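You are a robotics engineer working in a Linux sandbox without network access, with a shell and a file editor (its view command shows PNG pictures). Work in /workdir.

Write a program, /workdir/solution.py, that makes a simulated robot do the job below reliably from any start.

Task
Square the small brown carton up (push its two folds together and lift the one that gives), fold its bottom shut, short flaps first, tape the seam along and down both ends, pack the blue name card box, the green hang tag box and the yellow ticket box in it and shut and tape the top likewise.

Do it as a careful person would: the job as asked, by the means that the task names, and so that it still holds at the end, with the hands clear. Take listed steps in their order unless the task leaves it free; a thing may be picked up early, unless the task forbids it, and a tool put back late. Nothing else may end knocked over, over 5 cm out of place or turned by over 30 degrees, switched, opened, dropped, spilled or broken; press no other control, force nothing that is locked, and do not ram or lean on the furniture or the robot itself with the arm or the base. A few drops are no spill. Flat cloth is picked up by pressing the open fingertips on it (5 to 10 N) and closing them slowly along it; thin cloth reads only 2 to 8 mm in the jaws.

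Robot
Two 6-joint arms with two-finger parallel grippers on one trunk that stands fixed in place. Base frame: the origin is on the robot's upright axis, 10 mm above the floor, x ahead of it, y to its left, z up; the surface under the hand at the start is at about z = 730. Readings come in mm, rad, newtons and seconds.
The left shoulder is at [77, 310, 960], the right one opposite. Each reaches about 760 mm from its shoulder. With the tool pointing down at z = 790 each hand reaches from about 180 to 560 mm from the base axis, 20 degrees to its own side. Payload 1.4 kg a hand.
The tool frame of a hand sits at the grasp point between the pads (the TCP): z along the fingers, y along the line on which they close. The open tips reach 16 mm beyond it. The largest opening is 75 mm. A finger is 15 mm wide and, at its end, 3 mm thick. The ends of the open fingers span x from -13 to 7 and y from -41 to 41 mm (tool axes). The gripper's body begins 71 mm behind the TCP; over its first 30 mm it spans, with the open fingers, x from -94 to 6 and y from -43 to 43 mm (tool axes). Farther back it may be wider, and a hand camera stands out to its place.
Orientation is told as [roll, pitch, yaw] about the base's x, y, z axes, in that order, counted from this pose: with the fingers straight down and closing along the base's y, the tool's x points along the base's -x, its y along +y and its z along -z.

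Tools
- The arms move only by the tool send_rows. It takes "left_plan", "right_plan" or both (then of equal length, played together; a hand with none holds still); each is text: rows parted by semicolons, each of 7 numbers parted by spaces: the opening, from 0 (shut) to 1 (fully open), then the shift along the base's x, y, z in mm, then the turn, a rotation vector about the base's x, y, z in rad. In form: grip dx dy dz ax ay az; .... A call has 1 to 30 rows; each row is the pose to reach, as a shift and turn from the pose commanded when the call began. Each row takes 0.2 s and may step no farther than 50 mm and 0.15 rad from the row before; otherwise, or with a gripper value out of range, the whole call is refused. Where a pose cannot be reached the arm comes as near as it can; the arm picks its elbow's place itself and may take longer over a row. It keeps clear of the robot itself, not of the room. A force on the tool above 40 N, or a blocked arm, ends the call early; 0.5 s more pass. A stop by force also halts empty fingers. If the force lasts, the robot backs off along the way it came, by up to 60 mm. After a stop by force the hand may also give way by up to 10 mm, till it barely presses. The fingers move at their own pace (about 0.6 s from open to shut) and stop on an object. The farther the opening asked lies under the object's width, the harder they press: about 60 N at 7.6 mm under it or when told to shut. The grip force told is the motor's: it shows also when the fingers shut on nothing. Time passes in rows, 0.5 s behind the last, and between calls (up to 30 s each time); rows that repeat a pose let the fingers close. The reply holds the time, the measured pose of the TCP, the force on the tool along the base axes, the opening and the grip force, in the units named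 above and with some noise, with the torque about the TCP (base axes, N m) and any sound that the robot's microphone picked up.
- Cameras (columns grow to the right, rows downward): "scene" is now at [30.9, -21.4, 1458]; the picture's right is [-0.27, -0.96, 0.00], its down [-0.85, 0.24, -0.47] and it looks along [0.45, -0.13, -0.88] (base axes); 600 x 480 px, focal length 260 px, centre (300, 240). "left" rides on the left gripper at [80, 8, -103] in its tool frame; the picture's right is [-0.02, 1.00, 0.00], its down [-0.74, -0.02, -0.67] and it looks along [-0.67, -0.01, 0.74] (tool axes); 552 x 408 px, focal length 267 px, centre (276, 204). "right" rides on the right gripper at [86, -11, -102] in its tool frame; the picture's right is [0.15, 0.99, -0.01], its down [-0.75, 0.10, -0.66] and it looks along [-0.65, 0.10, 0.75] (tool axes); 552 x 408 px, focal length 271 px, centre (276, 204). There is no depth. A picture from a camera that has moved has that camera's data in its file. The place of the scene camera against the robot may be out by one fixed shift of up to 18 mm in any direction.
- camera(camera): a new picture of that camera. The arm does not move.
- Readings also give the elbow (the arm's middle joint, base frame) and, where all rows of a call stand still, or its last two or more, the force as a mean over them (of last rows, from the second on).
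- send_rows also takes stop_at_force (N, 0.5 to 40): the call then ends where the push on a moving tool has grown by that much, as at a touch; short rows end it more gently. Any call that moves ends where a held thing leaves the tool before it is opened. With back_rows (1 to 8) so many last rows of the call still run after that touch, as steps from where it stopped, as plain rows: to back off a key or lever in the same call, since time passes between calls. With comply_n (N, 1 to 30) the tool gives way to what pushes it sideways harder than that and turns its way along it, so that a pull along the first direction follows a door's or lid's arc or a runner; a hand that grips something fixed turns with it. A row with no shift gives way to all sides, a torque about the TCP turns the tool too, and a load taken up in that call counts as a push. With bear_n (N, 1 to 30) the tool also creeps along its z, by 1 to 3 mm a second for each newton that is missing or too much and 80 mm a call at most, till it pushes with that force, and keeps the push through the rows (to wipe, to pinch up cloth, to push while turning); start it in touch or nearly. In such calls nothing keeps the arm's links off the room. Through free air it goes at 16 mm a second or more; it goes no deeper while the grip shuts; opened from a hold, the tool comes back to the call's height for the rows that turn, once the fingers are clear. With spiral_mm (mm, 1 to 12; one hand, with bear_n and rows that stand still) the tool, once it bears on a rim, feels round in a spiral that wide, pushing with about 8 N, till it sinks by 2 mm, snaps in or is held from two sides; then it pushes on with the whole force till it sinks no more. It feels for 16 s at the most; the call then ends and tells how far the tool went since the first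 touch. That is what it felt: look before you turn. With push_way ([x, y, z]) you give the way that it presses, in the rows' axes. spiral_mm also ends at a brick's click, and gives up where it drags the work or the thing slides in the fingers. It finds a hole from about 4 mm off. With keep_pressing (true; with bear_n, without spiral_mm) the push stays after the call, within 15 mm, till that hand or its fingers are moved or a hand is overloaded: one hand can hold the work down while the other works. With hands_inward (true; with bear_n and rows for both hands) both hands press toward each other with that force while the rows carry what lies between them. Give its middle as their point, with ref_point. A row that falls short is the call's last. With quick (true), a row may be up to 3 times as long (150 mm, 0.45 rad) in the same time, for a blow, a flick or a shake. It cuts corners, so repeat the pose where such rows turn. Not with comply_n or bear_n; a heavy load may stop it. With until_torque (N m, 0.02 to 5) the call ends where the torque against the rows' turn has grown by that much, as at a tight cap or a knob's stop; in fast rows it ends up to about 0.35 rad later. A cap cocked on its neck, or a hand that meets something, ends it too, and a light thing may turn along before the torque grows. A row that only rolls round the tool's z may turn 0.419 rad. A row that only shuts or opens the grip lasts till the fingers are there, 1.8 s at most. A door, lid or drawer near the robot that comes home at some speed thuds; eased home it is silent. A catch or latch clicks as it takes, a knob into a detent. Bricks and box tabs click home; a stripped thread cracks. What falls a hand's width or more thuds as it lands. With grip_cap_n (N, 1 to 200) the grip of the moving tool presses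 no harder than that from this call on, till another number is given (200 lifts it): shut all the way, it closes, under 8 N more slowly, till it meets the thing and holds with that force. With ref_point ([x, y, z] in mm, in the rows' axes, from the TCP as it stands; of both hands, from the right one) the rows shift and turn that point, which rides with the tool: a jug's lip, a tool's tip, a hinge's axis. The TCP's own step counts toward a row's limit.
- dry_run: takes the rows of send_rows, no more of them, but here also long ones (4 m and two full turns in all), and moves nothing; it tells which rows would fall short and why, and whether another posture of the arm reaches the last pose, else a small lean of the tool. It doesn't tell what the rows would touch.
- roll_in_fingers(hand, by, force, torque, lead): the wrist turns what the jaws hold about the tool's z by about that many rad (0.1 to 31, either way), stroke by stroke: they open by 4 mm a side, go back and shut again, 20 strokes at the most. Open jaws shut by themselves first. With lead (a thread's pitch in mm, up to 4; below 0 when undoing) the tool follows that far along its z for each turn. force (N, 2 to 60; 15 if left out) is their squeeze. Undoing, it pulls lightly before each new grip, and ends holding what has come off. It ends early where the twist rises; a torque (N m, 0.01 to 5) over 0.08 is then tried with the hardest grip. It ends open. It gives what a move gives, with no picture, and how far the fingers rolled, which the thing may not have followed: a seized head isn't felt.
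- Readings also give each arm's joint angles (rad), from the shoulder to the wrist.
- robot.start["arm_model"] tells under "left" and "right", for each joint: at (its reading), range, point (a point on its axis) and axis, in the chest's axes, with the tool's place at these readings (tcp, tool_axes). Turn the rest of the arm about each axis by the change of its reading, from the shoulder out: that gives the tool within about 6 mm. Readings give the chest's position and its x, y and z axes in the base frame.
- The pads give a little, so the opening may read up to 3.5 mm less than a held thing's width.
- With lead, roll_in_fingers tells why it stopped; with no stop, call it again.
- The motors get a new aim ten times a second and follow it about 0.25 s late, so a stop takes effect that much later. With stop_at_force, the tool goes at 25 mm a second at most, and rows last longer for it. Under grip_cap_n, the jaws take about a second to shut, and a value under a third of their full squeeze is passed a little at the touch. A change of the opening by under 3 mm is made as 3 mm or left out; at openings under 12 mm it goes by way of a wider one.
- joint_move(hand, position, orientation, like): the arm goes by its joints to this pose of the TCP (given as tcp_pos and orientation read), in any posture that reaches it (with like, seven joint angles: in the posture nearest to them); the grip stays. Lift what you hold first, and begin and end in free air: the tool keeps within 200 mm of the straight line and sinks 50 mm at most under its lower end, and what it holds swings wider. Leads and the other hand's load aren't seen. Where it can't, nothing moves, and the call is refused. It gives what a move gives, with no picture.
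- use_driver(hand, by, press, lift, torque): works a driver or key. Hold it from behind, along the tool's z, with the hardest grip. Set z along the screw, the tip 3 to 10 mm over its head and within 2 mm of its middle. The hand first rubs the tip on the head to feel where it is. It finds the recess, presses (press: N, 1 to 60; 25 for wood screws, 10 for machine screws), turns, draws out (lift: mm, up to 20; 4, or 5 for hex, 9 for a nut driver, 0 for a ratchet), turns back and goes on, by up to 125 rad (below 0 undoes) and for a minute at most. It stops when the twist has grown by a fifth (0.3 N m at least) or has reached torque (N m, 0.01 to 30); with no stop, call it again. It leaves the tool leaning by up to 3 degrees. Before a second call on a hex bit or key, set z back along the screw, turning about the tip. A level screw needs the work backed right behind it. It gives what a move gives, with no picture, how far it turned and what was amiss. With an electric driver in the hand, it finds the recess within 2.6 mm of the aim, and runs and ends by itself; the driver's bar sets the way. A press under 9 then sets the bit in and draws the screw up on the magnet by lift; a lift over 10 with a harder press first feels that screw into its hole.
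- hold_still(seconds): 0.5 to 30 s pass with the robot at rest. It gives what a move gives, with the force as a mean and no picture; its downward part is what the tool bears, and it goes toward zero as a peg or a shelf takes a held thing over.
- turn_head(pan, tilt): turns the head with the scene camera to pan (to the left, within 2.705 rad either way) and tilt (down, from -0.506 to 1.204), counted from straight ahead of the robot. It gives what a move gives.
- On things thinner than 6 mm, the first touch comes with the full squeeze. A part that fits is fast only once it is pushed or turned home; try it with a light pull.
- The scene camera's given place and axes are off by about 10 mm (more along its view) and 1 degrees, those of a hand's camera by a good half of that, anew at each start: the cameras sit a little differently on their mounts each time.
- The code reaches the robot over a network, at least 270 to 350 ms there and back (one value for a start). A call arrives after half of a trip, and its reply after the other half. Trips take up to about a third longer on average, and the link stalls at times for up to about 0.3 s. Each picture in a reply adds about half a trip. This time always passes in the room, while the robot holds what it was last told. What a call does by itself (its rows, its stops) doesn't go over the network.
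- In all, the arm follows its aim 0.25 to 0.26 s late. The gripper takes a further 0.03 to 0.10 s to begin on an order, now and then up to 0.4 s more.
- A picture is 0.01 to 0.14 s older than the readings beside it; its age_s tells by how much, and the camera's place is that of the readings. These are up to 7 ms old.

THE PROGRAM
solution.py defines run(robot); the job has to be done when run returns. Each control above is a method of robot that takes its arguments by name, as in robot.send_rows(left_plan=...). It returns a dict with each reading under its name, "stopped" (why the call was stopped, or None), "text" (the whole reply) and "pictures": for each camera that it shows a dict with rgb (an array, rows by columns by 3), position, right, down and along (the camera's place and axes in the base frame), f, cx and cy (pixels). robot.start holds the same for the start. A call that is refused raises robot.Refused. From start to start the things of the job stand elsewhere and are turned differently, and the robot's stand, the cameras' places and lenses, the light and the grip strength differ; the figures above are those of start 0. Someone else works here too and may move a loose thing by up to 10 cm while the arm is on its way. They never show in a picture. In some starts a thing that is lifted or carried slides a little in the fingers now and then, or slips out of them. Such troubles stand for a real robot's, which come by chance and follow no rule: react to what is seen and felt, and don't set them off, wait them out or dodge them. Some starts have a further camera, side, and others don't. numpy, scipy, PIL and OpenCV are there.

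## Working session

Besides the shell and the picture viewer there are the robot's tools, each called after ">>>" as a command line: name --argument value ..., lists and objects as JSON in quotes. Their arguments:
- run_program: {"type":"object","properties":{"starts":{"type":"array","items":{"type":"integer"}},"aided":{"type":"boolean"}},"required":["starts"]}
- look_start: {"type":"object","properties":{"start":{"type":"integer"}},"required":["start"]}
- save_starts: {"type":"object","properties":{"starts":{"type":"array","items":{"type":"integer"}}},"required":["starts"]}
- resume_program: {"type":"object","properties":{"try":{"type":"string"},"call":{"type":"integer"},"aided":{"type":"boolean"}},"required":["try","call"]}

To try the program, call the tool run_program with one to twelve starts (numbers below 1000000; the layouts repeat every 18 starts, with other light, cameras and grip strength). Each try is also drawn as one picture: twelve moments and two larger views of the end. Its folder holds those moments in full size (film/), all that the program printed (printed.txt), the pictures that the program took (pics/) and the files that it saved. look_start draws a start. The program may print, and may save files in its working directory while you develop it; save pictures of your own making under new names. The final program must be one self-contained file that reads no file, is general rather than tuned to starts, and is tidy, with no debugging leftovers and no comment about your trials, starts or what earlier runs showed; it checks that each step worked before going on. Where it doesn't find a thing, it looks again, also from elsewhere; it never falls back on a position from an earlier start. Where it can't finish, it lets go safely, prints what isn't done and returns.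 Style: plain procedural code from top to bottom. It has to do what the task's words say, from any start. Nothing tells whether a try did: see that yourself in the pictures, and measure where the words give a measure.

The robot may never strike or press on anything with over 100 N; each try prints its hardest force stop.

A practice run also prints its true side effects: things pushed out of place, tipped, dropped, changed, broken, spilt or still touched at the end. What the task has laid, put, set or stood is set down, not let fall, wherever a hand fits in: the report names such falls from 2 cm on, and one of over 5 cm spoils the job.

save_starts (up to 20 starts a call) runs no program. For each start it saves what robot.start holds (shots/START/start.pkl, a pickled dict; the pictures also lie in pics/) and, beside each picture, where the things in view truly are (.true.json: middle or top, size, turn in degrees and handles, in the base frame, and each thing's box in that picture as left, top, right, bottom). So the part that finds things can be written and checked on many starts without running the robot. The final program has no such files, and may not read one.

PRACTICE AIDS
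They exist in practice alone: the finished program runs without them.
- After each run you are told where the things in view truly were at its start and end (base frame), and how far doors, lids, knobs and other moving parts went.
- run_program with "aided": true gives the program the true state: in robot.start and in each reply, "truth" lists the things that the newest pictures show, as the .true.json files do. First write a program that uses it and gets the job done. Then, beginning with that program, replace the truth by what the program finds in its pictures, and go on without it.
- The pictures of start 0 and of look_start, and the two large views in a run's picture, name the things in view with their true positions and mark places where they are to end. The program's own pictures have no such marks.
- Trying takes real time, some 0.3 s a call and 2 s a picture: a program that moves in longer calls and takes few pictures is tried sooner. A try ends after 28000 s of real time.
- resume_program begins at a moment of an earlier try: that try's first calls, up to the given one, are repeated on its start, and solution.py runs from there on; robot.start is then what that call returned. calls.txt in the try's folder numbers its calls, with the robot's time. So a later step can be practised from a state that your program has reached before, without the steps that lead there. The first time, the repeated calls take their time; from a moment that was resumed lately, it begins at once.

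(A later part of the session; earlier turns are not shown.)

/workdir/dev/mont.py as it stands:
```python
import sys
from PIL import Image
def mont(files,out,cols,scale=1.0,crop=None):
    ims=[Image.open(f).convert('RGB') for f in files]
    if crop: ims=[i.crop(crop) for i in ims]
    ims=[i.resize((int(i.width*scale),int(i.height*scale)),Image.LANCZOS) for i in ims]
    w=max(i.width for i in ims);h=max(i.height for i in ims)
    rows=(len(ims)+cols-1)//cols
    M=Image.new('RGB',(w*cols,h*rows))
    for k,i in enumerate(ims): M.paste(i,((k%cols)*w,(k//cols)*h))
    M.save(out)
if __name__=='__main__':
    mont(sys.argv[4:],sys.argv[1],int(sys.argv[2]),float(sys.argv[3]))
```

```bash
cd /workdir && cat src/f_square.py src/g_turn.py src/h_fold.py src/i_tape.py src/j_pack.py
```

```text
# ---------------------------------------------------------------- squaring the carton up

def leaning(inward, tilt, pitch=0):
    """Fingers that close along a level direction and lean that way by tilt, and away from the robot by pitch."""
    ahead = cross(Z, inward) * np.sign(-inward[1])
    down = np.sin(pitch * DEG) * ahead - np.cos(pitch * DEG) * Z
    return tool_axes(np.sin(tilt * DEG) * inward + np.cos(tilt * DEG) * down, -ahead)


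def floor_area(place, yaw, x0, x1, y0, y1):
    R = turn(yaw * Z)
    return block(np.r_[place[:2], S.table + 30] + R @ [(x0 + x1) / 2, (y0 + y1) / 2, 0], R, [x1 - x0, y1 - y0, 60])


def rim(solid):
    """Points round a solid's foot."""
    loop = corners(solid)[[0, 2, 6, 4, 0]] + 10 * Z
    return np.vstack([np.linspace(a, b, 10) for a, b in zip(loop, loop[1:])])


def room_round(solid):
    points = rim(solid)
    return min(distances(points, part).min() for part in S.things["leaflet"] + S.things["gun"])


def choose_work_place():
    """Where the carton is to stand: on the table, facing the robot, in reach of both arms and clear of all else."""
    def cost(place):
        yaw = bearing(place) - np.pi / 2
        room = [inland(rim(floor_area(place, yaw, -115, 115, -75, 75))).min() - 25, inland(place) - 100,
                room_round(floor_area(place, yaw, -115, 255, -116, 116)) - 30,
                room_round(floor_area(place, yaw, 250, 340, -30, 100)) - 15]
        return np.linalg.norm((place - [420, -70, 0]) * [1, 0.6, 0]) - 5 * np.minimum(room, 0).sum()

    place = min((np.array([x, y, 0.0]) for x in range(380, 531, 10) for y in range(-120, 41, 10)), key=cost)
    S.work = Record(place=place, yaw=bearing(place) - np.pi / 2)


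def sliding_way(carton):
    """The flat carton's poses on its way to the work place."""
    end = S.work.place + WIDTH / 2 * heading(S.work.yaw)
    swing = wrap(S.work.yaw - carton.yaw)
    shifts = sorted((np.array([x, y, 0.0]) for x in range(-120, 61, 15) for y in range(-60, 151, 15)), key=np.linalg.norm)
    way = []
    for part in np.linspace(0, 1, 2 + int(abs(swing) / (12 * DEG)))[1:-1]:
        place, yaw = carton.place + part * (end - carton.place), carton.yaw + part * swing
        free = (shift for shift in shifts if room_round(floor_area(place + shift, yaw, -182, 182, -116, 116)) > 25)
        way.append((place + next(free, NONE), yaw))
    return way + [(end, carton.yaw + swing)]


def make_room():
    choose_work_place()
    lasting = [floor_area(spot.place, 0, -135, 135, -135, 140) for spot in (S.folding, S.taping)]
    S.zone = [*lasting, floor_area(S.work.place, S.work.yaw, -275, 300, -140, 140),
              *(floor_area(place, yaw, -195, 195, -130, 130) for place, yaw in sliding_way(S.carton))]
    clear_boxes()
    S.zone = lasting


def slide_flat_carton():
    """Slides the flat carton to the work place under two fingertips."""
    for stroke in range(9):
        carton = locate_carton([S.carton])
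        way = [(carton.place, carton.yaw)] + sliding_way(carton)[:5]
        if len(way) == 2 and np.linalg.norm(way[1][0] - carton.place) < 18 and abs(way[1][1] - carton.yaw) < 6 * DEG:
            return
        swing = way[-1][1] - carton.yaw
        paths = {}
        for hand in HANDS:
            spots = np.array([place + (S.table + 9) * Z - SIDE[hand] * 92 * heading(S.work.yaw + yaw - carton.yaw - swing / 2)
                              for place, yaw in way])
            drags = [NONE] + [3 * unit(step + 1e-6) for step in np.diff(spots, axis=0)]
            paths[hand] = easiest(hand, ([aim(spot, leaning(SIDE[hand] * heading(S.work.yaw), 20, pitch), push=drag - 5 * Z)
                                          for spot, drag in zip(spots, drags)] for pitch in (0, 15, -15, 30, 45)), "carton")
        travel(**{hand: changed(path[0], 50 * Z, push=NONE) for hand, path in paths.items()})
        move(10, **{hand: [changed(path[0], push=NONE), path[0]] for hand, path in paths.items()})
        move(7, **{hand: path[1:] for hand, path in paths.items()})
        move(12, **{hand: [changed(path[-1], up * Z, push=NONE) for up in (0, 50)] for hand, path in paths.items()})
    raise Failed("the flat carton does not slide to the work place")


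def raise_fold(carton, height, overbend):
    """The left fingertips stop the left fold; the right ones push the other toward it, lift it and take it over."""
    u, start = heading(carton.yaw), carton.shear / DEG
    hinge = carton.place + (LENGTH - WIDTH * np.cos(carton.shear)) / 2 * u + S.table * Z
    lower_finger = TIP + [0, -12, 0]

    def fold(angle):
        return hinge + (WIDTH + 1) * (np.cos(angle * DEG) * u + np.sin(angle * DEG) * Z) + (height - 5) * Z

    def pusher(angle, pitch):
        return aim(fold(angle), leaning(-u, np.interp(angle, [0, 45, 90, 130], [38, 48, 42, 36]), pitch), 24,
                   point=lower_finger)

    pitch = max((0, 8, 16, 24), key=lambda p: min(0.15, reach_margin("right", [pusher(a, p) for a in (0, 45, 90, 135)])))
    stop = easiest("left", ([aim(hinge - (LENGTH + 14) * u, leaning(u, 38, p))] for p in (0, 8, 16, 24)), "carton")[0]
    ready = changed(pusher(start, pitch), 16 * u)
    travel(left=changed(stop, 40 * Z - 10 * u), right=changed(ready, 35 * Z + 10 * u))
    move(8, left=changed(stop, 8 * Z), right=changed(ready, 4 * Z))
    settle(*HANDS, within=2)
    move(4, left=[changed(stop, -2 * Z), changed(stop, -2 * Z, push=-8 * Z)])
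    stop = changed(stop, place=where("left"))
    if start < 5:
        down = changed(ready, -(height + 2) * Z)
        move(4, right=[down, changed(down, push=-3 * Z)])
        hinge[2] = where("right", lower_finger)[2]
        ready = changed(pusher(start, pitch), 16 * u)
    move(4, right=ready)
    settle("right", within=1.2)
    hinge += u * ((stop.place - hinge) @ u + LENGTH + 4)
    move(3, right=changed(pusher(start, pitch), -8 * u))

    def squeeze(angle, force, down=0):
        line = unit(fold(angle) - stop.place)
        return changed(stop, push=force * line * [1, 1, 0] - 8 * Z), changed(pusher(angle, pitch), push=-force * line - down * Z)

    def go(*stages):
        left, right = zip(*(squeeze(*stage) for stage in stages))
        move(5, left=list(left), right=list(right))

    def need(angle):
        return np.interp(angle, [6, 12, 25, 40, 55, 70, 85], [26, 22, 15, 10, 7, 5, 4])

    if start < 5:
        go((2, 8), (4.5, 16), (6, 24), (7.5, 26))
    go((max(start, 10), need(start) / 1.1),
       *[(a, need(a), np.interp(a, [60, 85], [0, 5])) for a in (15, 25, 40, 55, 70, 85) if a > start])
    move(10, left=[stop, changed(stop, 15 * Z - 20 * u), changed(stop, 120 * Z - 120 * u)])
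    move(7, right=[squeeze(a, 1, 6)[1] for a in np.linspace(95, overbend, 5)])
    move(7, right=[squeeze(a, 0, down)[1] for a, down in ((115, 3), (100, 1), (88, 0))]
         + [changed(pusher(88, pitch), 40 * u + 30 * Z)])
    return hinge - LENGTH / 2 * u


def square_up():
    overbend = 135
    for height in (6.5, 8.5, 5, 7.5, 10, 6):
        carton = S.carton
        front = raise_fold(carton, height, overbend) * [1, 1, 0]
        guesses = [carton_with(carton, shear=shear, place=front + WIDTH / 2 * np.cos(shear) * heading(carton.yaw))
                   for shear in np.array([88, 2, 20, 40, 60, 110]) * DEG]
        keep_carton(guesses[0])
        shear = locate_carton(guesses, shear=0.2).shear / DEG
        if shear > 84:
            return
        if shear > 70:
            overbend += 89 - shear
    raise Failed("the carton does not stay square")

# ---------------------------------------------------------------- standing the carton up and turning it over

FLAP_GRIP = 25


def facing(direction):
    """The number of the carton's wall that faces this way."""
    return int(np.argmin([wall.R[:, 1] @ direction for wall in panels(S.carton)[::3]]))


def with_flaps(carton, end, ks, angle):
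    flaps = carton.flaps.copy()
    flaps[end, ks] = angle * DEG
    return carton_with(carton, flaps=flaps)


def pinch(flap, inward, slant):
    """A hand holding a flap by its faces, the fingers slanting along it."""
    out, inward = flap.R[:, 2], inward * flap.R[:, 0]
    return aim(flap.middle + 14 * out - 15 * inward,
               tool_axes(np.sin(slant * DEG) * inward - np.cos(slant * DEG) * out, -inward), point=NONE)


def carry_carton(hand, k, spot, stance, lift):
    """Takes the carton by a flap of wall k and stands it at the spot with that flap up."""
    carton, end = S.carton, BOTTOM if stance[2, 2] > 0 else TOP
    tipping = turn_vector(stance @ carton.stance.T)
    tips = np.linalg.norm(tipping) > 1
    swing = wrap(spot.yaw - carton.yaw - np.pi / 4, np.pi) + np.pi / 4
    stages = [with_flaps(carton_with(carton, place=carton.place + part * (spot.place - carton.place),
                                     yaw=carton.yaw + part * swing, stance=turn(part * tipping) @ carton.stance),
                         end, k, tips * np.interp(part, [0, 0.4, 1], [-24, 0, 6])) for part in np.linspace(0, 1, 9)]
    flaps = [panels(stage)[3 * k + 1 + end] for stage in stages]
    inward = np.sign(flaps[0].R[:, 0] @ [0.5, -SIDE[hand], 0])
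    plans = ([changed(pinch(flap, inward, slant), 4 * Z) for flap in flaps] for slant in (35, 45, 25, 55))
    before, *path = easiest(hand, ([changed(plan[0], -55 * plan[0].R[:, 2] - 14 * tips * Z, opening=50 + 25 * tips), *plan]
                                   for plan in plans), "carton")
    travel(**{hand: before})
    settle(hand, within=3)
    move(10, **{hand: changed(path[0], -14 * tips * Z, opening=before.opening)})
    move(options=dict(grip_cap_n=FLAP_GRIP),
         **{hand: [changed(path[0], -down * tips * Z) for down in (12, 9, 6, 3, 0, 0, 0)]})
    move(20 if tips else 12, **{hand: [changed(goal, lift * Z) for goal in path[1:]]})
    move(8, **{hand: changed(path[-1], -4 * tips * Z)})
    move(15, **{hand: [changed(path[-1], up * Z, opening=50) for up in (-4, -4, -4, 55)]})
    keep_carton(with_flaps(stages[-1], end, k, 0))
    locate_carton([S.carton, carton], shear=0.15 if np.allclose(carton.stance, LYING) else 0.04)


def tip_on_end():
    """The hands take the carton by its long walls and stand it on its far end. Three points of touch keep it from swinging."""
    carton = S.carton
    end = carton_with(carton, place=carton.place * [1, 0, 0], yaw=0.0, stance=ON_END)

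    def holding(hand, first, part, up, gap, force):
        ahead, angle = heading((1 - part) * carton.yaw), (first + 90 * part) * DEG
        pivot = carton.place + part * (end.place - carton.place) + (S.table + FLAP + LONG_HALF + up) * Z
        inward, toe = SIDE[hand] * cross(ahead, Z), np.cos(angle) * ahead - np.sin(angle) * Z
        return aim(pivot - (WIDTH / 2 + BOARD + gap) * inward, tool_axes(inward + 0.33 * toe, toe),
                   50 * (hand == "right"), force * (inward + 0.06 * Z))

    first = max(range(25, 51, 5), key=lambda first: min(
        reach_margin(hand, [holding(hand, first, part, 0, gap, 0) for part in (0, 1) for gap in (0, 30)]) for hand in HANDS))

    def go(step, *stages):
        move(step, **{hand: [holding(hand, first, *stage) for stage in stages] for hand in HANDS})

    travel(**{hand: holding(hand, first, 0, 20, 30, 0) for hand in HANDS})
    go(10, (0, 0, 14, 0))
    settle(*HANDS, within=3)
    go(4, (0, 0, 0, 0), (0, 0, 0, 9))
    go(10, (0, 15, 0, 9), (0.15, 35, 0, 9), (0.3, 52, 0, 9))
    go(10, (0.5, 54, 0, 9), (0.7, 46, 0, 9), (0.85, 32, 0, 9), (1, 15, 0, 9))
    go(5, (1, -6, 0, 9), (1, -6, 0, 0), (1, 0, 30, 0))
    keep_carton(end)
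    locate_carton([end, carton, carton_with(end, stance=TOP_UP)], shear=0.03)

# ---------------------------------------------------------------- folding the flaps

CREASE = 380.0  # N mm that fold a long flap


def upper_end():
    return BOTTOM if S.carton.stance[2, 2] > 0 else TOP


def on_flap(k, angle, radius):
    """The place on an upper flap's outer face at this distance from its hinge, and the way that shuts it."""
    wall = panels(S.carton)[3 * k]
    inward, c, s = wall.R[:, 1], np.cos(angle * DEG), np.sin(angle * DEG)
    hinge, way = wall.middle + wall.half[2] * Z + BOARD / 2 * inward, c * inward - s * Z
    return hinge + radius * (c * Z + s * inward) - BOARD * way, way


def set_flaps(ks, angle):
    keep_carton(with_flaps(S.carton, upper_end(), ks, angle))


def pad_on_flap(k, angle, radius, R, opening, force, shift=NONE):
    """The fingers astride an upper flap, the outer one's pad on its face. Only the pads grip the card."""
    place, way = on_flap(k, angle, radius)
    outer = -np.sign(R[:, 1] @ on_flap(k, 0, 0)[1])
    return aim(place + shift, R, opening, force * way, TIP + outer * opening / 2 * Y)


def come_astride(paths, ks):
    ready = {hand: changed(paths[hand][0], -8 * on_flap(k, 0, 0)[1]) for hand, k in zip(HANDS, ks)}
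    travel(**{hand: changed(ready[hand], 45 * Z) for hand in HANDS})
    settle(*HANDS, within=3)
    move(10, **ready)


def push_through(paths, most=12):
    """Takes the hands through their goals in step; a hand that lags pushes harder till it has caught up."""
    extra = dict.fromkeys(paths, 0.0)
    for stage in zip(*paths.values()):
        stage = dict(zip(paths, stage))
        for attempt in range(5):
            move(6, **{hand: changed(goal, push=goal.push + extra[hand] * unit(goal.push)) for hand, goal in stage.items()})
            lags = {hand: (goal.place - where(hand, goal.point)) @ unit(goal.push) for hand, goal in stage.items()}
            for hand, goal in stage.items():
                force = np.linalg.norm(goal.push)
                extra[hand] = np.clip(extra[hand] + 0.13 * lags[hand], -force, most - force)
            if max(lags.values()) < 5:
                break


def fold_short_flaps():
    """Both hands fold the short flaps at once, and far past level, as the card springs back."""
    keep_carton(carton_with(S.carton, shear=np.pi / 2))
    u, ks = heading(wrap(S.carton.yaw + np.pi / 2, np.pi) - np.pi / 2), [facing(Y), facing(-Y)]

    def pushing(hand, k, angle):
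        radius, tilt = np.interp(angle, [90, 165], [50, 46]), np.interp(angle, [110, 165], [18, 6])
        return pad_on_flap(k, angle, radius, leaning(SIDE[hand] * u, tilt, 20), np.interp(angle, [90, 120], [28, 12]),
                           min(1, angle / 15) * CREASE * WIDTH / LENGTH / radius)

    paths = {hand: [pushing(hand, k, angle) for angle in range(0, 166, 15)] for hand, k in zip(HANDS, ks)}
    come_astride(paths, ks)
    for i in range(1,11): push_through({hand: path[i:i+1] for hand, path in paths.items()}); angles('short %d'%(15*i),'scene'); print('    ',*[(where(h,S.arm[h].goal.point)-S.arm[h].goal.place).round() for h in HANDS],*[felt(h).round() for h in HANDS])
    move(6, **{hand: path[-1] for hand, path in paths.items()}); angles('short','scene')
    move(10, **{hand: [changed(goal, push=NONE) for goal in paths[hand][:5:-1]]
                + [changed(paths[hand][6], 85 * Z - SIDE[hand] * 50 * u, push=NONE)] for hand in HANDS}); angles('off','scene')
    set_flaps(ks, 88)
    locate_carton([S.carton], shear=0.04)


def crease_long_flaps():
    """Both hands fold the long flaps shut at once. They spring back about halfway."""
    ks = [facing(Y), facing(-Y)]

    def pushing(k, angle):
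        radius = np.interp(angle, [0, 90], [54, 50])
        place, way = on_flap(k, angle, radius)
        inward, slope = on_flap(k, 0, 0)[1], np.interp(angle, [0, 90], [25, 42]) * DEG
        return aim(place, tool_axes(np.cos(slope) * inward - np.sin(slope) * Z, -Z), 60,
                   min(1, angle / 20) * CREASE / radius * way, TIP + np.interp(angle, [20, 45], [-6, 4]) * X)

    paths = {hand: [pushing(k, angle) for angle in (0, 15, 28, 41, 54, 66, 78, 90)] for hand, k in zip(HANDS, ks)}
    travel(**{hand: changed(paths[hand][0], -30 * on_flap(k, 0, 0)[1]) for hand, k in zip(HANDS, ks)})
    settle(*HANDS, within=3)
    move(6, **{hand: paths[hand][0] for hand in HANDS})
    push_through({hand: path[1:] for hand, path in paths.items()})
    move(10, **{hand: [changed(pushing(k, angle), push=NONE) for angle in (90, 66, 41, 20)] for hand, k in zip(HANDS, ks)})
    set_flaps(ks, 51)
    locate_carton([S.carton], flaps=0.1 * (S.carton.flaps == 51 * DEG))


def hold_long_flaps():
    """The left fingers, one on each long flap, press both shut and stay there."""
    k, u = facing(Y), heading(wrap(S.carton.yaw, np.pi))
    R, path = tool_axes(u - 1.2 * Z, -u), []
    for angle in (45, 55, 65, 75, 83, 90):
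        place, way = on_flap(k, angle, 51)
        aside = (place - S.carton.place) @ cross(Z, u)
        path.append(aim(place - aside * cross(Z, u) - 35 * u, R, min(OPEN, 2 * aside),
                        -np.interp(angle, [45, 65, 90], [0.1, 11, 16]) * Z))
    travel(left=changed(path[0], 45 * Z, push=NONE))
    settle("left", within=2)
    push_through({"left": path}, most=22)
    move(left=aim(where("left"), R, path[-1].opening, -19 * Z)); angles('held','scene','left')
    set_flaps([k, facing(-Y)], 90)

# ---------------------------------------------------------------- handling the tape gun

GUN_WEIGHT, GUN_MIDDLE = 4.5, np.array([15.0, -8, 0])
GUN_BALLS = np.array([*([x, -17, 0, 16] for x in range(-140, -20, 25)), [100, -35, 0, 32], [135, -45, 0, 28],
                      *(np.r_[ROLL + 27 * heading(k * np.pi / 3), 32] for k in range(6))])
# Grips on the handle: how far along it, the fingers' tilt toward the roll, and the camera's side.
TAPING_GRIP = (-52, 12, 1)
CARRYING_GRIPS = [(-72, tilt, -1) for tilt in (10, 22, 34, 44)]


def gun_grasp(values, grip):
    (place, R), (along, tilt, side) = gun_lying(values), grip
    return aim(place + R @ [along, HANDLE.middle[1], -2],
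               tool_axes(np.sin(tilt * DEG) * R[:, 0] - np.cos(tilt * DEG) * Z, side * R[:, 0]), 60, point=-6 * X)


def gun_in_hand(grip):
    """The roller's place and the gun's axes in the tool's frame."""
    grasp, (place, R) = gun_grasp(NONE, grip), gun_lying(NONE)
    return Record(roller=grasp.point + (place + ROLLER - grasp.place) @ grasp.R, axes=grasp.R.T @ R)


def grip_margin(values, grip):
    grasp = gun_grasp(values, grip)
    return reach_margin("right", [grasp, changed(grasp, 70 * Z)]) / DEG


def look_over_gun():
    for attempt in range(2):
        for goal in viewpoints("right", gun_lying(S.gun)[0], 3, (250, 310), 50 * DEG):
            travel(right=goal)
            if note_gun([look("right")]):
                return
        look_round()
    raise Failed("the tape gun is not found")


def pick_gun(grip):
    grasp = gun_grasp(S.gun, grip)
    travel(right=changed(grasp, 70 * Z))
    settle("right", within=2)
    move(10, right=grasp)
    settle("right", within=2)
    move(options=dict(grip_cap_n=200), right=[changed(grasp, opening=0)] * 5)
    del S.things["gun"]
    place, R = gun_lying(S.gun)
    take_up("right", GUN_WEIGHT, place + R @ GUN_MIDDLE, place + GUN_BALLS[:, :3] @ R.T, GUN_BALLS[:, 3])
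    S.held = gun_in_hand(grip)
    move(12, right=changed(grasp, 70 * Z, opening=0))


def put_gun(values, grip):
    put = changed(gun_grasp(values, grip), opening=0)
    travel(22, right=changed(put, 60 * Z))
    settle("right", within=3)
    move(8, right=put)
    let_go("right")
    move(12, right=[put] + [changed(put, up * Z, opening=60) for up in (0, 0, 0, 70)])
    keep_gun(values)


def lay_gun_ready():
    """Unless the gun can be taken for taping as it lies, turns it on the table so that it can."""
    look_over_gun()
    S.gun_home, S.gun_grip = S.gun, None
    if grip_margin(S.gun, TAPING_GRIP) > 6:
        return
    S.gun_grip = max(CARRYING_GRIPS, key=lambda grip: min(10, grip_margin(S.gun, grip)))
    solids = obstacles("gun") + [floor_area(S.folding.place, S.folding.yaw, -300, 300, -140, 140)]

    def score(values):
        place, R = gun_lying(values)
        shape = np.c_[place + GUN_BALLS[:, :3] @ R.T, GUN_BALLS[:, 3]]
        room = [grip_margin(values, TAPING_GRIP) - 12, grip_margin(values, S.gun_grip) - 12, gap_to(shape, solids) - 30,
                inland(shape[2:]).min() - 35]
        return 10 * np.minimum(room, 0).sum() - np.linalg.norm((values - S.gun) * [1, 1, 120])

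    ready = best_by_trial(score, [250, -700, -2.6], [600, -330, 1.8]); print('ready', S.gun, ready, score(ready), S.gun_grip)
    pick_gun(S.gun_grip)
    put_gun(ready, S.gun_grip)


def roller_at(place, way, pitch, push=NONE):
    """The gun's roller at this place, the handle leading along the way and raised by pitch."""
    x = -np.cos(pitch * DEG) * way - np.sin(pitch * DEG) * Z
    z = cross(Z, way)
    return aim(place, np.column_stack([x, cross(z, x), z]) @ S.held.axes.T, 0, push, S.held.roller)


# ---------------------------------------------------------------- taping

# The roller's track is measured from the seam's middle: along the top, round the stepped edge and down the end wall.
EDGE_RADIUS = 6.5
TRACK_RADIUS = EDGE_RADIUS + ROLLER_RADIUS
TOP_END = LENGTH / 2 + BOARD - EDGE_RADIUS
END = TOP_END + np.pi / 2 * TRACK_RADIUS - EDGE_RADIUS  # END + d lies d below the top
ROLLING_FORCE = 6.5


def on_track(track, force=0.0, gap=0.0, steeper=0):
    top, way = S.seam.top, S.seam.way
    angle = np.clip((abs(track) - TOP_END) / TRACK_RADIUS, 0, np.pi / 2)
    out = np.cos(angle) * Z + np.sign(track) * np.sin(angle) * way
    core = top + np.clip(track, -TOP_END, TOP_END) * way - max(EDGE_RADIUS, abs(track) - END) * Z
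    pitch = np.interp(track, [-END - 30, -END, -45, TOP_END, END + 30, END + 57], [83, 72, 70, 38, 38, 43])
    return roller_at(core + (TRACK_RADIUS + gap) * out, way, pitch + steeper, -force * out)


def roll(*tracks, force=ROLLING_FORCE, gap=0.0):
    """Tells whether tape was heard coming off the roll on the way."""
    S.heard = ""
    for track in tracks:
        move(6, right=on_track(track, force, gap))
        settle("right", within=2.5, rounds=2); rep('%d F%.0f %s'%(track,force,(S.arm['right'].goal.place-S.carton.place-(S.table+(165 if upper_end()==BOTTOM else 98))*Z)@np.c_[S.seam.way,Z]//1))
    return "rip" in S.heard


def press_on(track):
    """Sets the roller on the carton and presses, creeping on till the tape sticks. The touch tells where the face is."""
    roll(track, force=0, gap=5)
    stuck = False
    for force in (2, ROLLING_FORCE):
        stuck |= roll(track, force=force)
        goal = S.arm["right"].goal
        S.seam.top = S.seam.top + goal.push * ((where("right", goal.point) - goal.place) @ goal.push) / force ** 2
    if not (stuck or any(roll(track + more, force=7.5) for more in (0, 4, 8, 12, 16))):
        raise Failed("the tape does not stick")


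def round_edge(start, limit, landing):
    """Pressing, the soft arm would shoot over the edge. So it creeps up till more tape comes, and goes round free."""
    roll(start)
    for track in np.linspace(start + 7, limit, 6):
        if roll(track):
            break
    move(6, right=[on_track(track)] + [on_track(t, gap=8) for t in np.linspace(track + 5, landing - 5, 6)])
    press_on(landing)


def steadying(gun_goals):
    """The left fingertips on the taped seam, clear of the right arm as it goes through its goals."""
    right_arm = np.vstack([laden_at("right", goal) for goal in gun_goals])
    solids = obstacles("carton")

    def goal(v):
        return aim(S.seam.top + v[0] * S.seam.way, chain("left", [-0.5, 0, np.pi / 2, *v[1:]])[1], 20)

    def score(v):
        goals = [goal(v), changed(goal(v), 40 * Z)]
        shape = np.vstack([shape_at("left", g)[:-2] for g in goals])
        return min(gap_between(shape, right_arm), gap_to(shape[:28], solids), 4 * reach_margin("left", goals) / DEG,
                   -800 * goals[0].R[2, 2] - 740)

    return goal(best_by_trial(score, [-40, 0.6, -0.9, -2], [10, 2, 0.9, 2]))


def cut_tape(track):
    """Tilts the gun till its blade meets the wall."""
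    S.heard = ""
    for steeper in range(6, 31, 4):
        move(6, right=on_track(track, 6, 0.45 * max(0, steeper - 8), steeper)); rep('cut %d'%steeper)
        if "snap" in S.heard:
            move(8, right=[changed(S.arm["right"].goal, push=NONE), on_track(track, gap=25, steeper=steeper)])
            return
    raise Failed("the tape is not cut")


def tape_seam():
    """Rolls the gun up the far end, along the seam and down the near end, while the left hand holds the flaps."""
    holding = changed(S.arm["left"].goal, push=NONE)
    way = -heading(wrap(S.carton.yaw, np.pi))
    S.seam = Record(top=S.carton.place + where("left")[2] * Z, way=way)
    travel(22, right=on_track(-TOP_END - 5, gap=35, steeper=-6))
    roll(-END, -END - 52, force=0, gap=10)
    press_on(-END - 52)
    round_edge(-END - 34, -END - 12, -88)
    roll(-62, -41); save('top')
    move(12, left=[holding, changed(holding, 20 * Z + 10 * way), changed(holding, 35 * Z + 20 * way + 150 * cross(way, Z))])
    park("left")
    roll(-10, 20, 50, 75)
    steady = steadying([on_track(track) for track in np.linspace(75, END + 57, 4)])
    travel(left=changed(steady, 40 * Z))
    settle("left", within=3)
    move(6, left=[steady, changed(steady, push=-19 * Z)]); rep('held','scene'); save('steady')
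    round_edge(81, 105, END + 32)
    roll(END + 45, END + 57); save('down')
    cut_tape(END + 57)
    move(15, right=on_track(END - 8, gap=50, steeper=20))
    move(12, left=[steady, changed(steady, 60 * Z)])
    park("left")
    keep_carton(carton_with(S.carton, taped=(*S.carton.taped, upper_end()), shear=np.pi / 2))

# ---------------------------------------------------------------- packing

# Two boxes lie lengthwise along the long walls and the third across them, all in the middle: so the short flaps
# can still be folded past level.
FLOOR = 2 * BOARD


def way_in(number, foot):
    """The goals by which a box, with its foot at this point of the tool, goes from above the carton to its place."""
    ahead = heading(wrap(S.carton.yaw + np.pi / 2, np.pi))
    wall = (WIDTH - S.now["left_width"]) / 2
    if number == 2:
        stops = [(-12, up, 0) for up in (195, 140, 100, BOX_SIZE[2] + 20, BOX_SIZE[2] - 2)]
    else:
        stops = [(side * aside, up, side * tilt) for side in [(1, -1)[number]]
                 for aside, up, tilt in ((0, 195, 0), (0, 140, 0), (0, 100, 0), (wall, 50, 14), (wall, 4, 14))]
    goals, body = [], np.array([0, 0, -90.0])
    for aside, up, tilt in stops:
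        R = tool_axes(np.sin(tilt * DEG) * ahead - np.cos(tilt * DEG) * Z, -ahead if number == 2 else cross(Z, ahead))
        place = S.carton.place + aside * ahead + (S.table + FLOOR + up) * Z + R @ (body - foot)
        swung = [aim(place + R_ @ (foot - body), R_, point=foot)
                 for swing in range(0, 1 + int(up / 6), 3) for R_ in [turn(-swing * DEG * ahead) @ R]]
        goals.append(max(swung, key=lambda goal: min(5 * DEG, reach_margin("left", [goal]))))
    return goals


def pack_box(number, name):
    box, point = look_over_box(name), np.array([-22.0 * (number == 2), 0, 31])
    plan = easiest("left", ([aim(np.r_[box.middle[:2], S.table + up], tool_axes(-Z, side * box.R[:, 0]), OPEN, point=point)
                             for up in (70, 0)] for side in (1, -1)), name)
    if ease("left", plan, obstacles(name)) < 4:
        return move_box(name)
    take_box(name, plan[1])
    foot = S.arm["left"].load[1] * [1, 0, 1] + box.half[2] * Z; print(name,box.half*2,S.now['left_width'],foot)
    over, *inside, put = way_in(number, foot)
    travel(25, left=over)
    settle("left", within=2); rep('over','left')
    move(10, left=inside)
    settle("left", within=1.5); rep('near','left','scene')
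    move(6, left=put); rep('put','left','scene')
    let_go("left")
    opening = S.now["left_width"] + 9
    move(8, left=[put] + [changed(goal, opening=opening) for goal in (put, put, put, *inside[::-1], over)]); rep('out','left')
    return True
```

```bash
cd /workdir && cat dev/dbg.py dev/b.sh dev/o.sh dev/show.sh dev/e28.py dev/e32.py dev/e33.py
```

```text
# ---- debug layer (development only)
import builtins, pickle, copy
np.set_printoptions(precision=2,suppress=True,linewidth=200)
_f=open('out.txt','w'); DATA=[]; VERB=[1]; CALLS=[0]
def print(*a): builtins.print(*a,file=_f,flush=True)
class Spy:
    def __init__(s,r): s.r=r; s.start=r.start; s.Refused=r.Refused; s.truth=r.start.get('truth')
    def __getattr__(s,n):
        def f(**k):
            o=getattr(s.r,n)(**k); CALLS[0]+=1; s.truth=o.get('truth',s.truth); return o
        return f
def things():
    T=S.robot.truth; return (T['things'] if isinstance(T,dict) else T) or []
def truth(name):
    for t in things():
        if t['name']==name: return t
def pic(c): return S.robot.camera(camera=c)['pictures'][c]
def angles(tag='',*cams):
    for c in cams: pic(c)
    o=[]
    for t in things():
        n=t['name']
        if 'now' in t and 'carton' in n:
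            if abs(t['now'])>1.5 and n[-9:] not in('back wall','ight wall'): o.append(''.join(w[0] for w in n.split()[3:])+'=%.0f'%t['now'])
            elif n.endswith('back wall'): o.append('sh=%.0f'%(180-t['now']))
        elif n=='small brown carton' or (n=='red tape gun' and t['tilt']>2): o.append('%s%s y%.0f t%.0f'%(n[0].upper(),np.array(t['centre']).astype(int),t['yaw'],t['tilt']))
        elif 'tape' in n and 'gun' not in n: o.append(str(t))
    print('##',CALLS[0],tag,S.now['time_s'],' '.join(sorted(o)))
_play=play
def play(paths,**o):
    ok=_play(paths,**o)
    ex=[l for l in S.now['text'].split('\n') if not l.startswith(('left_','right_','time_s','chest','head','left joints','right joints')) and 'stops so far' not in l]
    if not ok or ex: print('NOTE',CALLS[0],S.now['stopped'],ex)
    for h,p in paths.items():
        g=p[-1]; m=[np.minimum(q-LOW,HIGH-q) for q in (posture(h,x)-S.arm[h].offset for x in p)]; m=np.min(m,0)
        if m.min()<0.02: print('LIMIT',CALLS[0],h,m)
        if VERB[0]: print('  ',CALLS[0],h[0],g.place.round(0),'err',(where(h,g.point)-g.place).round(1),'F',np.round(S.now[h+'_force']))
    return ok
def save(tag):
    pickle.dump({k:v for k,v in vars(S).items() if k not in('robot',)}|{'calls':CALLS[0]},open('state_%s.pkl'%tag,'wb')); print('SAVED',tag,'call',CALLS[0])
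def restore(robot,blob):
    import base64,zlib
    d=pickle.loads(zlib.decompress(base64.b64decode(blob))); CALLS[0]=d.pop('calls'); vars(S).update(d); S.robot=robot; S.heard=""
    for a in S.arm.values(): a.carried=np.reshape(a.carried,(-1,4))
    if hasattr(S,'carton'): vars(S.carton).setdefault('taped',())
    if hasattr(getattr(S,'carton',0),'turns'): S.carton.stance=turn((1-S.carton.turns)*np.pi/2*X); del S.carton.turns
def run(robot):
    import traceback
    robot=Spy(robot)
    try:
        if 'BLOB' in globals(): restore(robot,BLOB)
        else: wake(robot)
        main(robot)
    except Exception: print(''.join([l for l in traceback.format_exc().splitlines(True) if '^^' not in l and '~~' not in l][-9:])); S.SEEN=SEEN; save('crash')
_easiest=easiest
def easiest(hand,plans,*t):
    plans=list(plans); p=_easiest(hand,plans,*t); print('   easiest',hand,[i for i,x in enumerate(plans) if x is p],'of',len(plans),'%.0f'%ease(hand,p,obstacles(*t))); return p
def lean(s,t,u): return tool_axes(s*u*np.sin(t*DEG)-Z*np.cos(t*DEG),-cross(Z,u))

def snap(tag,v,c):
    im=cv2.resize(v.rgb.astype(np.uint8),None,fx=2,fy=2,interpolation=cv2.INTER_CUBIC)
    for s in panels(c):
        for p in project(v,corners(s)): cv2.circle(im,tuple(np.round(p*2+.5).astype(int)),1,(255,0,0),-1)
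    x,y=(2*project(v,c.place+(S.table+100)*Z)).astype(int)
    cv2.imwrite('see_%03d_%s.png'%(CALLS[0],tag),im[max(0,y-170):y+170,max(0,x-220):x+220,::-1])
_look=look; SEEN={}
def look(n): SEEN[n]=_look(n); return SEEN[n]
_locate=locate_carton
def locate_carton(g,**k):
    try: c=_locate(g,**k)
    finally: angles('located')
    print('SEE',c.place[:2].round(),'yaw %.1f shear %.1f'%(c.yaw/DEG,c.shear/DEG),(c.flaps/DEG).round().astype(int).tolist(),'share %.2f'%refit_carton([SEEN['scene']],c,radii=(2,))[1]); snap('c',SEEN['scene'],c); return c
def felt(hand):
    """force that the tip exerts, from joint deflection (friction not removed)"""
    q=read_joints(hand); L=chain(hand,q); tau=(joints_for(hand,*S.arm[hand].command)-q)*STIFFNESS; p=L[0]+L[1]@S.arm[hand].goal.point
    J=np.array([torques(L,e,p) for e in np.eye(3)]).T; w=1/((FRICTION+LOAD_FRICTION*np.abs(own_weight(L)))*STIFFNESS)
    return np.linalg.lstsq(J*w[:,None],tau*w,rcond=None)[0]
def true_carton():
    t=truth('small brown carton'); w=[x for x in things() if x['name'].endswith('wall')]
    if not t or not w: return None
    sh=(180-w[0]['now'] if 'back' in w[0]['name'] else w[0]['now'])*DEG; yaw=t['yaw']*DEG
    return carton_with(S.carton,yaw=yaw,shear=sh,place=np.r_[t['centre'][:2],0]+70*heading(yaw+sh*np.sign(S.carton.stance[2,2])))
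def rep(tag,*cams):
    angles(tag,*cams); t=-heading(wrap(S.carton.yaw,np.pi)); A=np.column_stack([t,cross(Z,t),Z]); o=S.carton.place+(S.table+(165 if upper_end()==BOTTOM else 98))*Z
    print('      roller',((where('right',S.held.roller)-o)@A).round(),'F',(felt('right')@A).round(1),'L',((where('left')-o)@A).round(),(felt('left')@A).round(1))
#!/bin/bash
# usage: b.sh eN [state.pkl]  -> solution.py (experiment build)
cd /workdir
cat src/[a-y]_*.py dev/dbg.py > solution.py
if [ -n "$2" ]; then python3 -c "
import zlib,base64,pickle
b=open('$2','rb').read(); print('BLOB=',base64.b64encode(zlib.compress(b)))
import sys; sys.stderr.write('resume at call %d\n'%pickle.loads(b)['calls'])" >> solution.py; fi
cat dev/$1.py >> solution.py
python3 -m py_compile solution.py && rm -rf __pycache__
#!/bin/bash
# prints out.txt of all tries of the last run (or run number $1)
n=${1:-$(ls -d /workdir/runs/* | tail -1 | sed 's/.*\/\([0-9]*\)_.*/\1/')}
for d in /workdir/runs/${n}*; do echo "== $(basename $d)"; grep -E "${G:-.}" $d/out.txt | tail -${T:-200} | cut -c1-${W:-200}; done
#!/bin/bash
# usage: show.sh cols scale [glob] [skip] ; montage of the last run's pictures -> dev/m1.png
d=${RUN:-$(ls -d /workdir/runs/* | tail -1)}
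python3 -c "
import sys,glob; sys.path.insert(0,'/workdir/dev')
from mont import mont
import os; os.system('rm -f /workdir/dev/m1.png'); mont(sorted(glob.glob('$d/pics/${3:-*}.png'))[${4:-3:}],'/workdir/dev/m1.png',$1,$2,${CROP:-(50,40,550,380)})"
def main(robot):
    VERB[0]=0; S.taping=Record(place=np.array([432,55,0.]),yaw=-4*DEG); S.folding=Record(place=np.array([415,10,0.]),yaw=-np.pi/2)
    carry_carton('left',facing(X),S.taping,BOTTOM_UP,6); save('T')
    crease_long_flaps(); save('creased')
    lay_gun_ready(); look_over_gun(); pick_gun(TAPING_GRIP); save('gun')
    hold_long_flaps(); save('held')
    tape_seam(); angles('end','scene'); save('taped')
    put_gun(S.gun,TAPING_GRIP); locate_carton([S.carton]); save('put')
    tip_on_end(); save('end')
    carry_carton('left',facing(Z),S.folding,TOP_UP,25); save('over')
def rep(tag,*cams):
    angles(tag,*cams); c=truth('small brown carton inside'); g=S.arm['left'].goal
    if c:
        a=heading(wrap(c['yaw']*DEG+np.pi/2,np.pi)); A=np.c_[a,cross(Z,a),Z]; o=np.array(c.get('centre',c.get('top')))
        print('     err',(where('left',g.point)-g.place).round(),'F',felt('left').round(),*['%s%s y%.0f t%.0f'%(n[0],((t['centre']-o)@A).round(),wrap(t['yaw']-c['yaw'],180),t['tilt']) for n in BOX_COLOURS for t in [truth(n)] if t and n not in S.things])
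def main(robot):
    VERB[0]=0; S.folding.place[1]=25; S.zone=[floor_area(spot.place, 0, -135, 135, -135, 140) for spot in (S.folding, S.taping)]
    for i,n in enumerate(BOX_COLOURS):
        inspect_carton('left'); print('INSPECT',carton_values(S.carton)[:2].round(),(carton_values(S.carton)[2:]/DEG).round())
        pack_box(i,n) or pack_box(i,n) or pack_box(i,n)
    inspect_carton('left'); save('packed')
    fold_short_flaps(); save('short')
def main(robot):
    VERB[0]=0
    fold_short_flaps(); save('short')
    carry_carton('left',facing(X),S.taping,TOP_UP,6); save('T')
    crease_long_flaps(); save('creased')
    look_over_gun(); pick_gun(TAPING_GRIP); save('gun')
    hold_long_flaps(); save('held')
    tape_seam(); angles('end','scene'); save('taped')
    put_gun(S.gun,TAPING_GRIP); locate_carton([S.carton]); save('put')
```

```bash
cd /workdir && W=230 T=70 dev/o.sh 063 | tail -32; W=230 dev/o.sh 064 | head -40; ls runs/064_start22/pics | head -30; ls runs/063_start22/pics | tail -12
```

```text
## 352 over 837.1 S[486  34 784] y-92 t90 bbf=90 fbf=90 ftf=5 lbf=90 lw=87 rbf=90 sh=87
     err [-0. -1. -1.] F [ 1.  0. -1.] b[ -3. -21. 211.] y1 t9
## 358 near 846.2 S[487  34 784] y-92 t90 bbf=90 fbf=90 ftf=4 lbf=90 lw=87 rbf=90 sh=87
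## 361 put 849.6 S[487  34 784] y-92 t90 bbf=90 fbf=90 ftf=4 lbf=90 lw=87 rbf=90 sh=87
     err [-2.  2.  2.] F [ 1. -0.  1.] b[27. -2. 22.] y0 t14
## 364 out 860.3 S[487  34 784] y-92 t90 bbf=90 fbf=90 ftf=4 lbf=90 lw=87 rbf=90 sh=87
     err [ 3. -4.  6.] F [ 1. -0. -4.] b[28. -2. 15.] y0 t0
INSPECT [422.  34.] [88. 87. 90. 88. 91. 88. -0.  0.  1.  1.]
   easiest left [0] of 2 23
green hang tag box [97.2  58.67 34.63] 57.8 [-2.17  0.   28.66]
## 387 over 913.5 S[487  34 784] y-92 t90 bbf=90 fbf=90 ftf=4 lbf=90 lw=87 rbf=90 sh=87
     err [-1.  2. -3.] F [ 0. -0.  2.] b[28. -2. 15.] y0 t0 g[ -2. -19. 206.] y1 t8
## 391 near 919.5 S[487  34 784] y-92 t90 bbf=90 fbf=90 ftf=4 lbf=90 lw=87 rbf=90 sh=87
     err [0. 0. 1.] F [-1.  1. -4.] b[28. -2. 15.] y0 t0 g[-26.  -5.  61.] y1 t13
## 394 put 923.4 S[487  34 784] y-92 t90 bbf=90 fbf=90 ftf=4 lbf=90 lw=87 rbf=90 sh=87
     err [-1.  1. 19.] F [ -0.   0. -11.] b[28. -2. 15.] y0 t0 g[-30.  -2.  37.] y1 t14
## 397 out 932.6 S[487  34 784] y-92 t90 bbf=90 fbf=90 ftf=4 lbf=90 lw=87 rbf=90 sh=87
     err [ 0. -1.  3.] F [-0.  0.  1.] b[28. -2. 15.] y0 t0 g[-36.  -1.  15.] y1 t0
INSPECT [421.  34.] [88. 86. 90. 88. 91. 88. -0.  0. -0.  1.]
   easiest left [0] of 2 47
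yellow ticket box [99.65 57.02 34.57] 57.8 [-22.74   0.    30.31]
## 419 over 977.9 S[487  34 784] y-92 t90 ftf=4 lbf=90 lw=87 rbf=90 sh=87
     err [-2.  0. -0.] F [-0.  0.  3.] b[28. -2. 15.] y0 t0 g[-36.  -1.  15.] y1 t0 y[-14.  -6. 208.] y-89 t3
## 424 near 984.2 S[487  34 784] y-92 t90 ftf=4 lbf=90 lw=87 rbf=90 sh=87
## 427 put 986.8 S[487  34 784] y-92 t90 ftf=4 lbf=90 lw=87 rbf=90 sh=87
## 429 out 993.9 S[487  34 784] y-92 t90 fbf=90 ftf=4 lbf=90 lw=87 rbf=90 sh=87
SAVED packed call 436
## 442 short 1030.2 S[487  34 784] y-92 t90 bbf=90 ftf=4 lbf=90 ltf=3 lw=87 rbf=90 rtf=3 sh=87
## 444 off 1035.7 S[480  34 784] y-93 t90 bbf=90 ftf=4 lbf=90 lw=87 rbf=90 sh=87
## 447 located 1043.7 S[480  34 784] y-93 t90 lw=87
SEE [415.  29.] yaw 86.6 shear 87.9 [[90, 88, 91, 88], [0, 88, -1, 88]] share 0.53
SAVED short call 447
== 064_start22
## 445 short 15 1027.4 S[487  34 784] y-92 t90 bbf=90 ftf=4 lbf=90 ltf=3 lw=87 rbf=90 rtf=3 sh=87
     [-1.  6. -1.] [ -3. -10.   0.] [ 0. -9. -3.] [ 1. 12. -7.]
## 451 short 30 1034.0 S[487  34 784] y-92 t90 bbf=90 ftf=4 lbf=90 ltf=3 lw=87 rbf=90 rtf=3 sh=87
     [-0. 17.  0.] [ -2. -21.  -2.] [  1. -14. -10.] [  1.  14. -11.]
## 457 short 45 1041.2 S[487  34 784] y-92 t90 bbf=90 ftf=4 lbf=90 ltf=2 lw=87 rbf=90 rtf=3 sh=87
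     [-0. 28. -5.] [ -2. -33.  -8.] [  0. -14. -11.] [  1.  13. -11.]
## 463 short 60 1047.9 S[487  34 784] y-92 t90 bbf=90 ftf=4 lbf=90 ltf=2 lw=87 rbf=90 rtf=3 sh=87
     [ -4.  38. -14.] [ -3. -43. -16.] [ -1. -11. -10.] [ -0.  11. -11.]
## 465 short 75 1050.3 S[487  34 784] y-92 t90 bbf=90 ftf=4 lbf=90 ltf=2 lw=87 rbf=90 rtf=2 sh=87
     [ -5.  46. -11.] [ -3. -50. -16.] [ 0. -9. -8.] [-0.  9. -8.]
## 467 short 90 1052.2 S[487  34 784] y-92 t90 bbf=90 ftf=4 lbf=90 ltf=2 lw=87 rbf=90 rtf=2 sh=87
     [ -7.  49. -13.] [ -3. -53.  -4.] [ 1. -9. -8.] [  1.   9. -15.]
## 469 short 105 1054.3 S[487  34 784] y-92 t90 bbf=90 ftf=4 lbf=90 lw=87 rbf=90 rtf=2 sh=87
     [-7. 48. -1.] [ -3. -52.   9.] [  4.  -9. -16.] [  2.   9. -19.]
NOTE 470 stopped in row 4 (right hand): the held thing left the tool; the commanded pose is now the measured one ['stopped in row 4 (right hand): the held thing left the tool; the commanded pose is now the measured one']
## 471 short 120 1056.4 S[487  34 784] y-92 t90 bbf=90 ftf=4 lbf=90 lw=87 rbf=90 rtf=-2 sh=87
     [0. 0. 0.] [0. 0. 0.] [0. 0. 0.] [0. 0. 0.]
## 473 short 135 1060.0 S[487  34 784] y-92 t90 bbf=90 ftf=4 lbf=90 lw=87 rbf=90 sh=87
     [-8. 36. 19.] [ -3. -40.  27.] [  9.  -7. -28.] [  4.   6. -26.]
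## 475 short 150 1062.0 S[487  34 784] y-92 t90 bbf=90 ftf=4 lbf=90 ltf=2 lw=87 rbf=90 sh=87
     [-7. 29. 25.] [ -2. -31.  34.] [  9.  -4. -28.] [  4.   3. -24.]
## 477 short 1063.9 S[487  34 784] y-92 t90 bbf=90 ftf=4 lbf=90 ltf=2 lw=87 rbf=90 rtf=3 sh=87
## 479 off 1070.0 S[482  31 784] y-93 t90 bbf=90 ftf=4 lbf=90 lw=87 rbf=90 sh=87
## 482 located 1078.0 S[482  31 784] y-93 t90 lw=87
SEE [417.  27.] yaw 86.1 shear 87.6 [[90, 88, 91, 88], [0, 88, -1, 88]] share 0.56
SAVED short call 482
   easiest left [0] of 4 28
## 492 located 1107.6 S[415 135 784] y-6 t90 ftf=2
SEE [426.  57.] yaw 174.5 shear 78.3 [[90, 88, 91, 88], [0, 88, -1, 88]] share 0.51
SAVED T call 492
## 510 located 1157.2 S[415 135 784] y-6 t90 ftf=46
SEE [427.  58.] yaw 174.4 shear 78.3 [[90, 88, 91, 88], [48, 88, 65, 88]] share 0.55
SAVED creased call 510
SAVED gun call 520
NOTE 531 None ["left hand out of reach, approached as far as the arm can: row 2 (row 2: the arm would meet the robot's body; short by 6.0 mm and 0.017 rad)"]
## 533 held 1204.3 S[414 135 784] y-6 t90 btf=98 ftf=98 lbf=90 lw=87 sh=87
SAVED held call 533
## 538 -129 F0 [-134.  -10.] 1223.8 R[552  50 977] y-2 t91 S[414 135 784] y-6 t90 btf=98 ftf=98 lbf=90 lw=87 sh=87
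      roller [-132.    0.  -15.] F [-1.1  0.5  6.5] L [ 64.  -5. -13.] [ 0.  -0.1  0.1]
497_left.json
497_left.png
506_scene.json
506_scene.png
512_scene.json
512_scene.png
518_scene.json
518_scene.png
524_scene.json
524_scene.png
526_scene.json
526_scene.png
528_scene.json
528_scene.png
530_scene.json
530_scene.png
532_scene.json
532_scene.png
534_scene.json
534_scene.png
536_scene.json
536_scene.png
538_scene.json
538_scene.png
540_scene.json
540_scene.png
543_scene.json
543_scene.png
553_scene.json
553_scene.png
488_left.json
488_left.png
491_left.json
491_left.png
493_left.json
493_left.png
499_scene.json
499_scene.png
501_scene.json
501_scene.png
504_scene.json
504_scene.png
```

```bash
cd /workdir && RUN=runs/063_start22 CROP="(60,0,500,340)" dev/show.sh 3 1.2 '4[89]*_left' '-3:'
```

```text
(no output)
```

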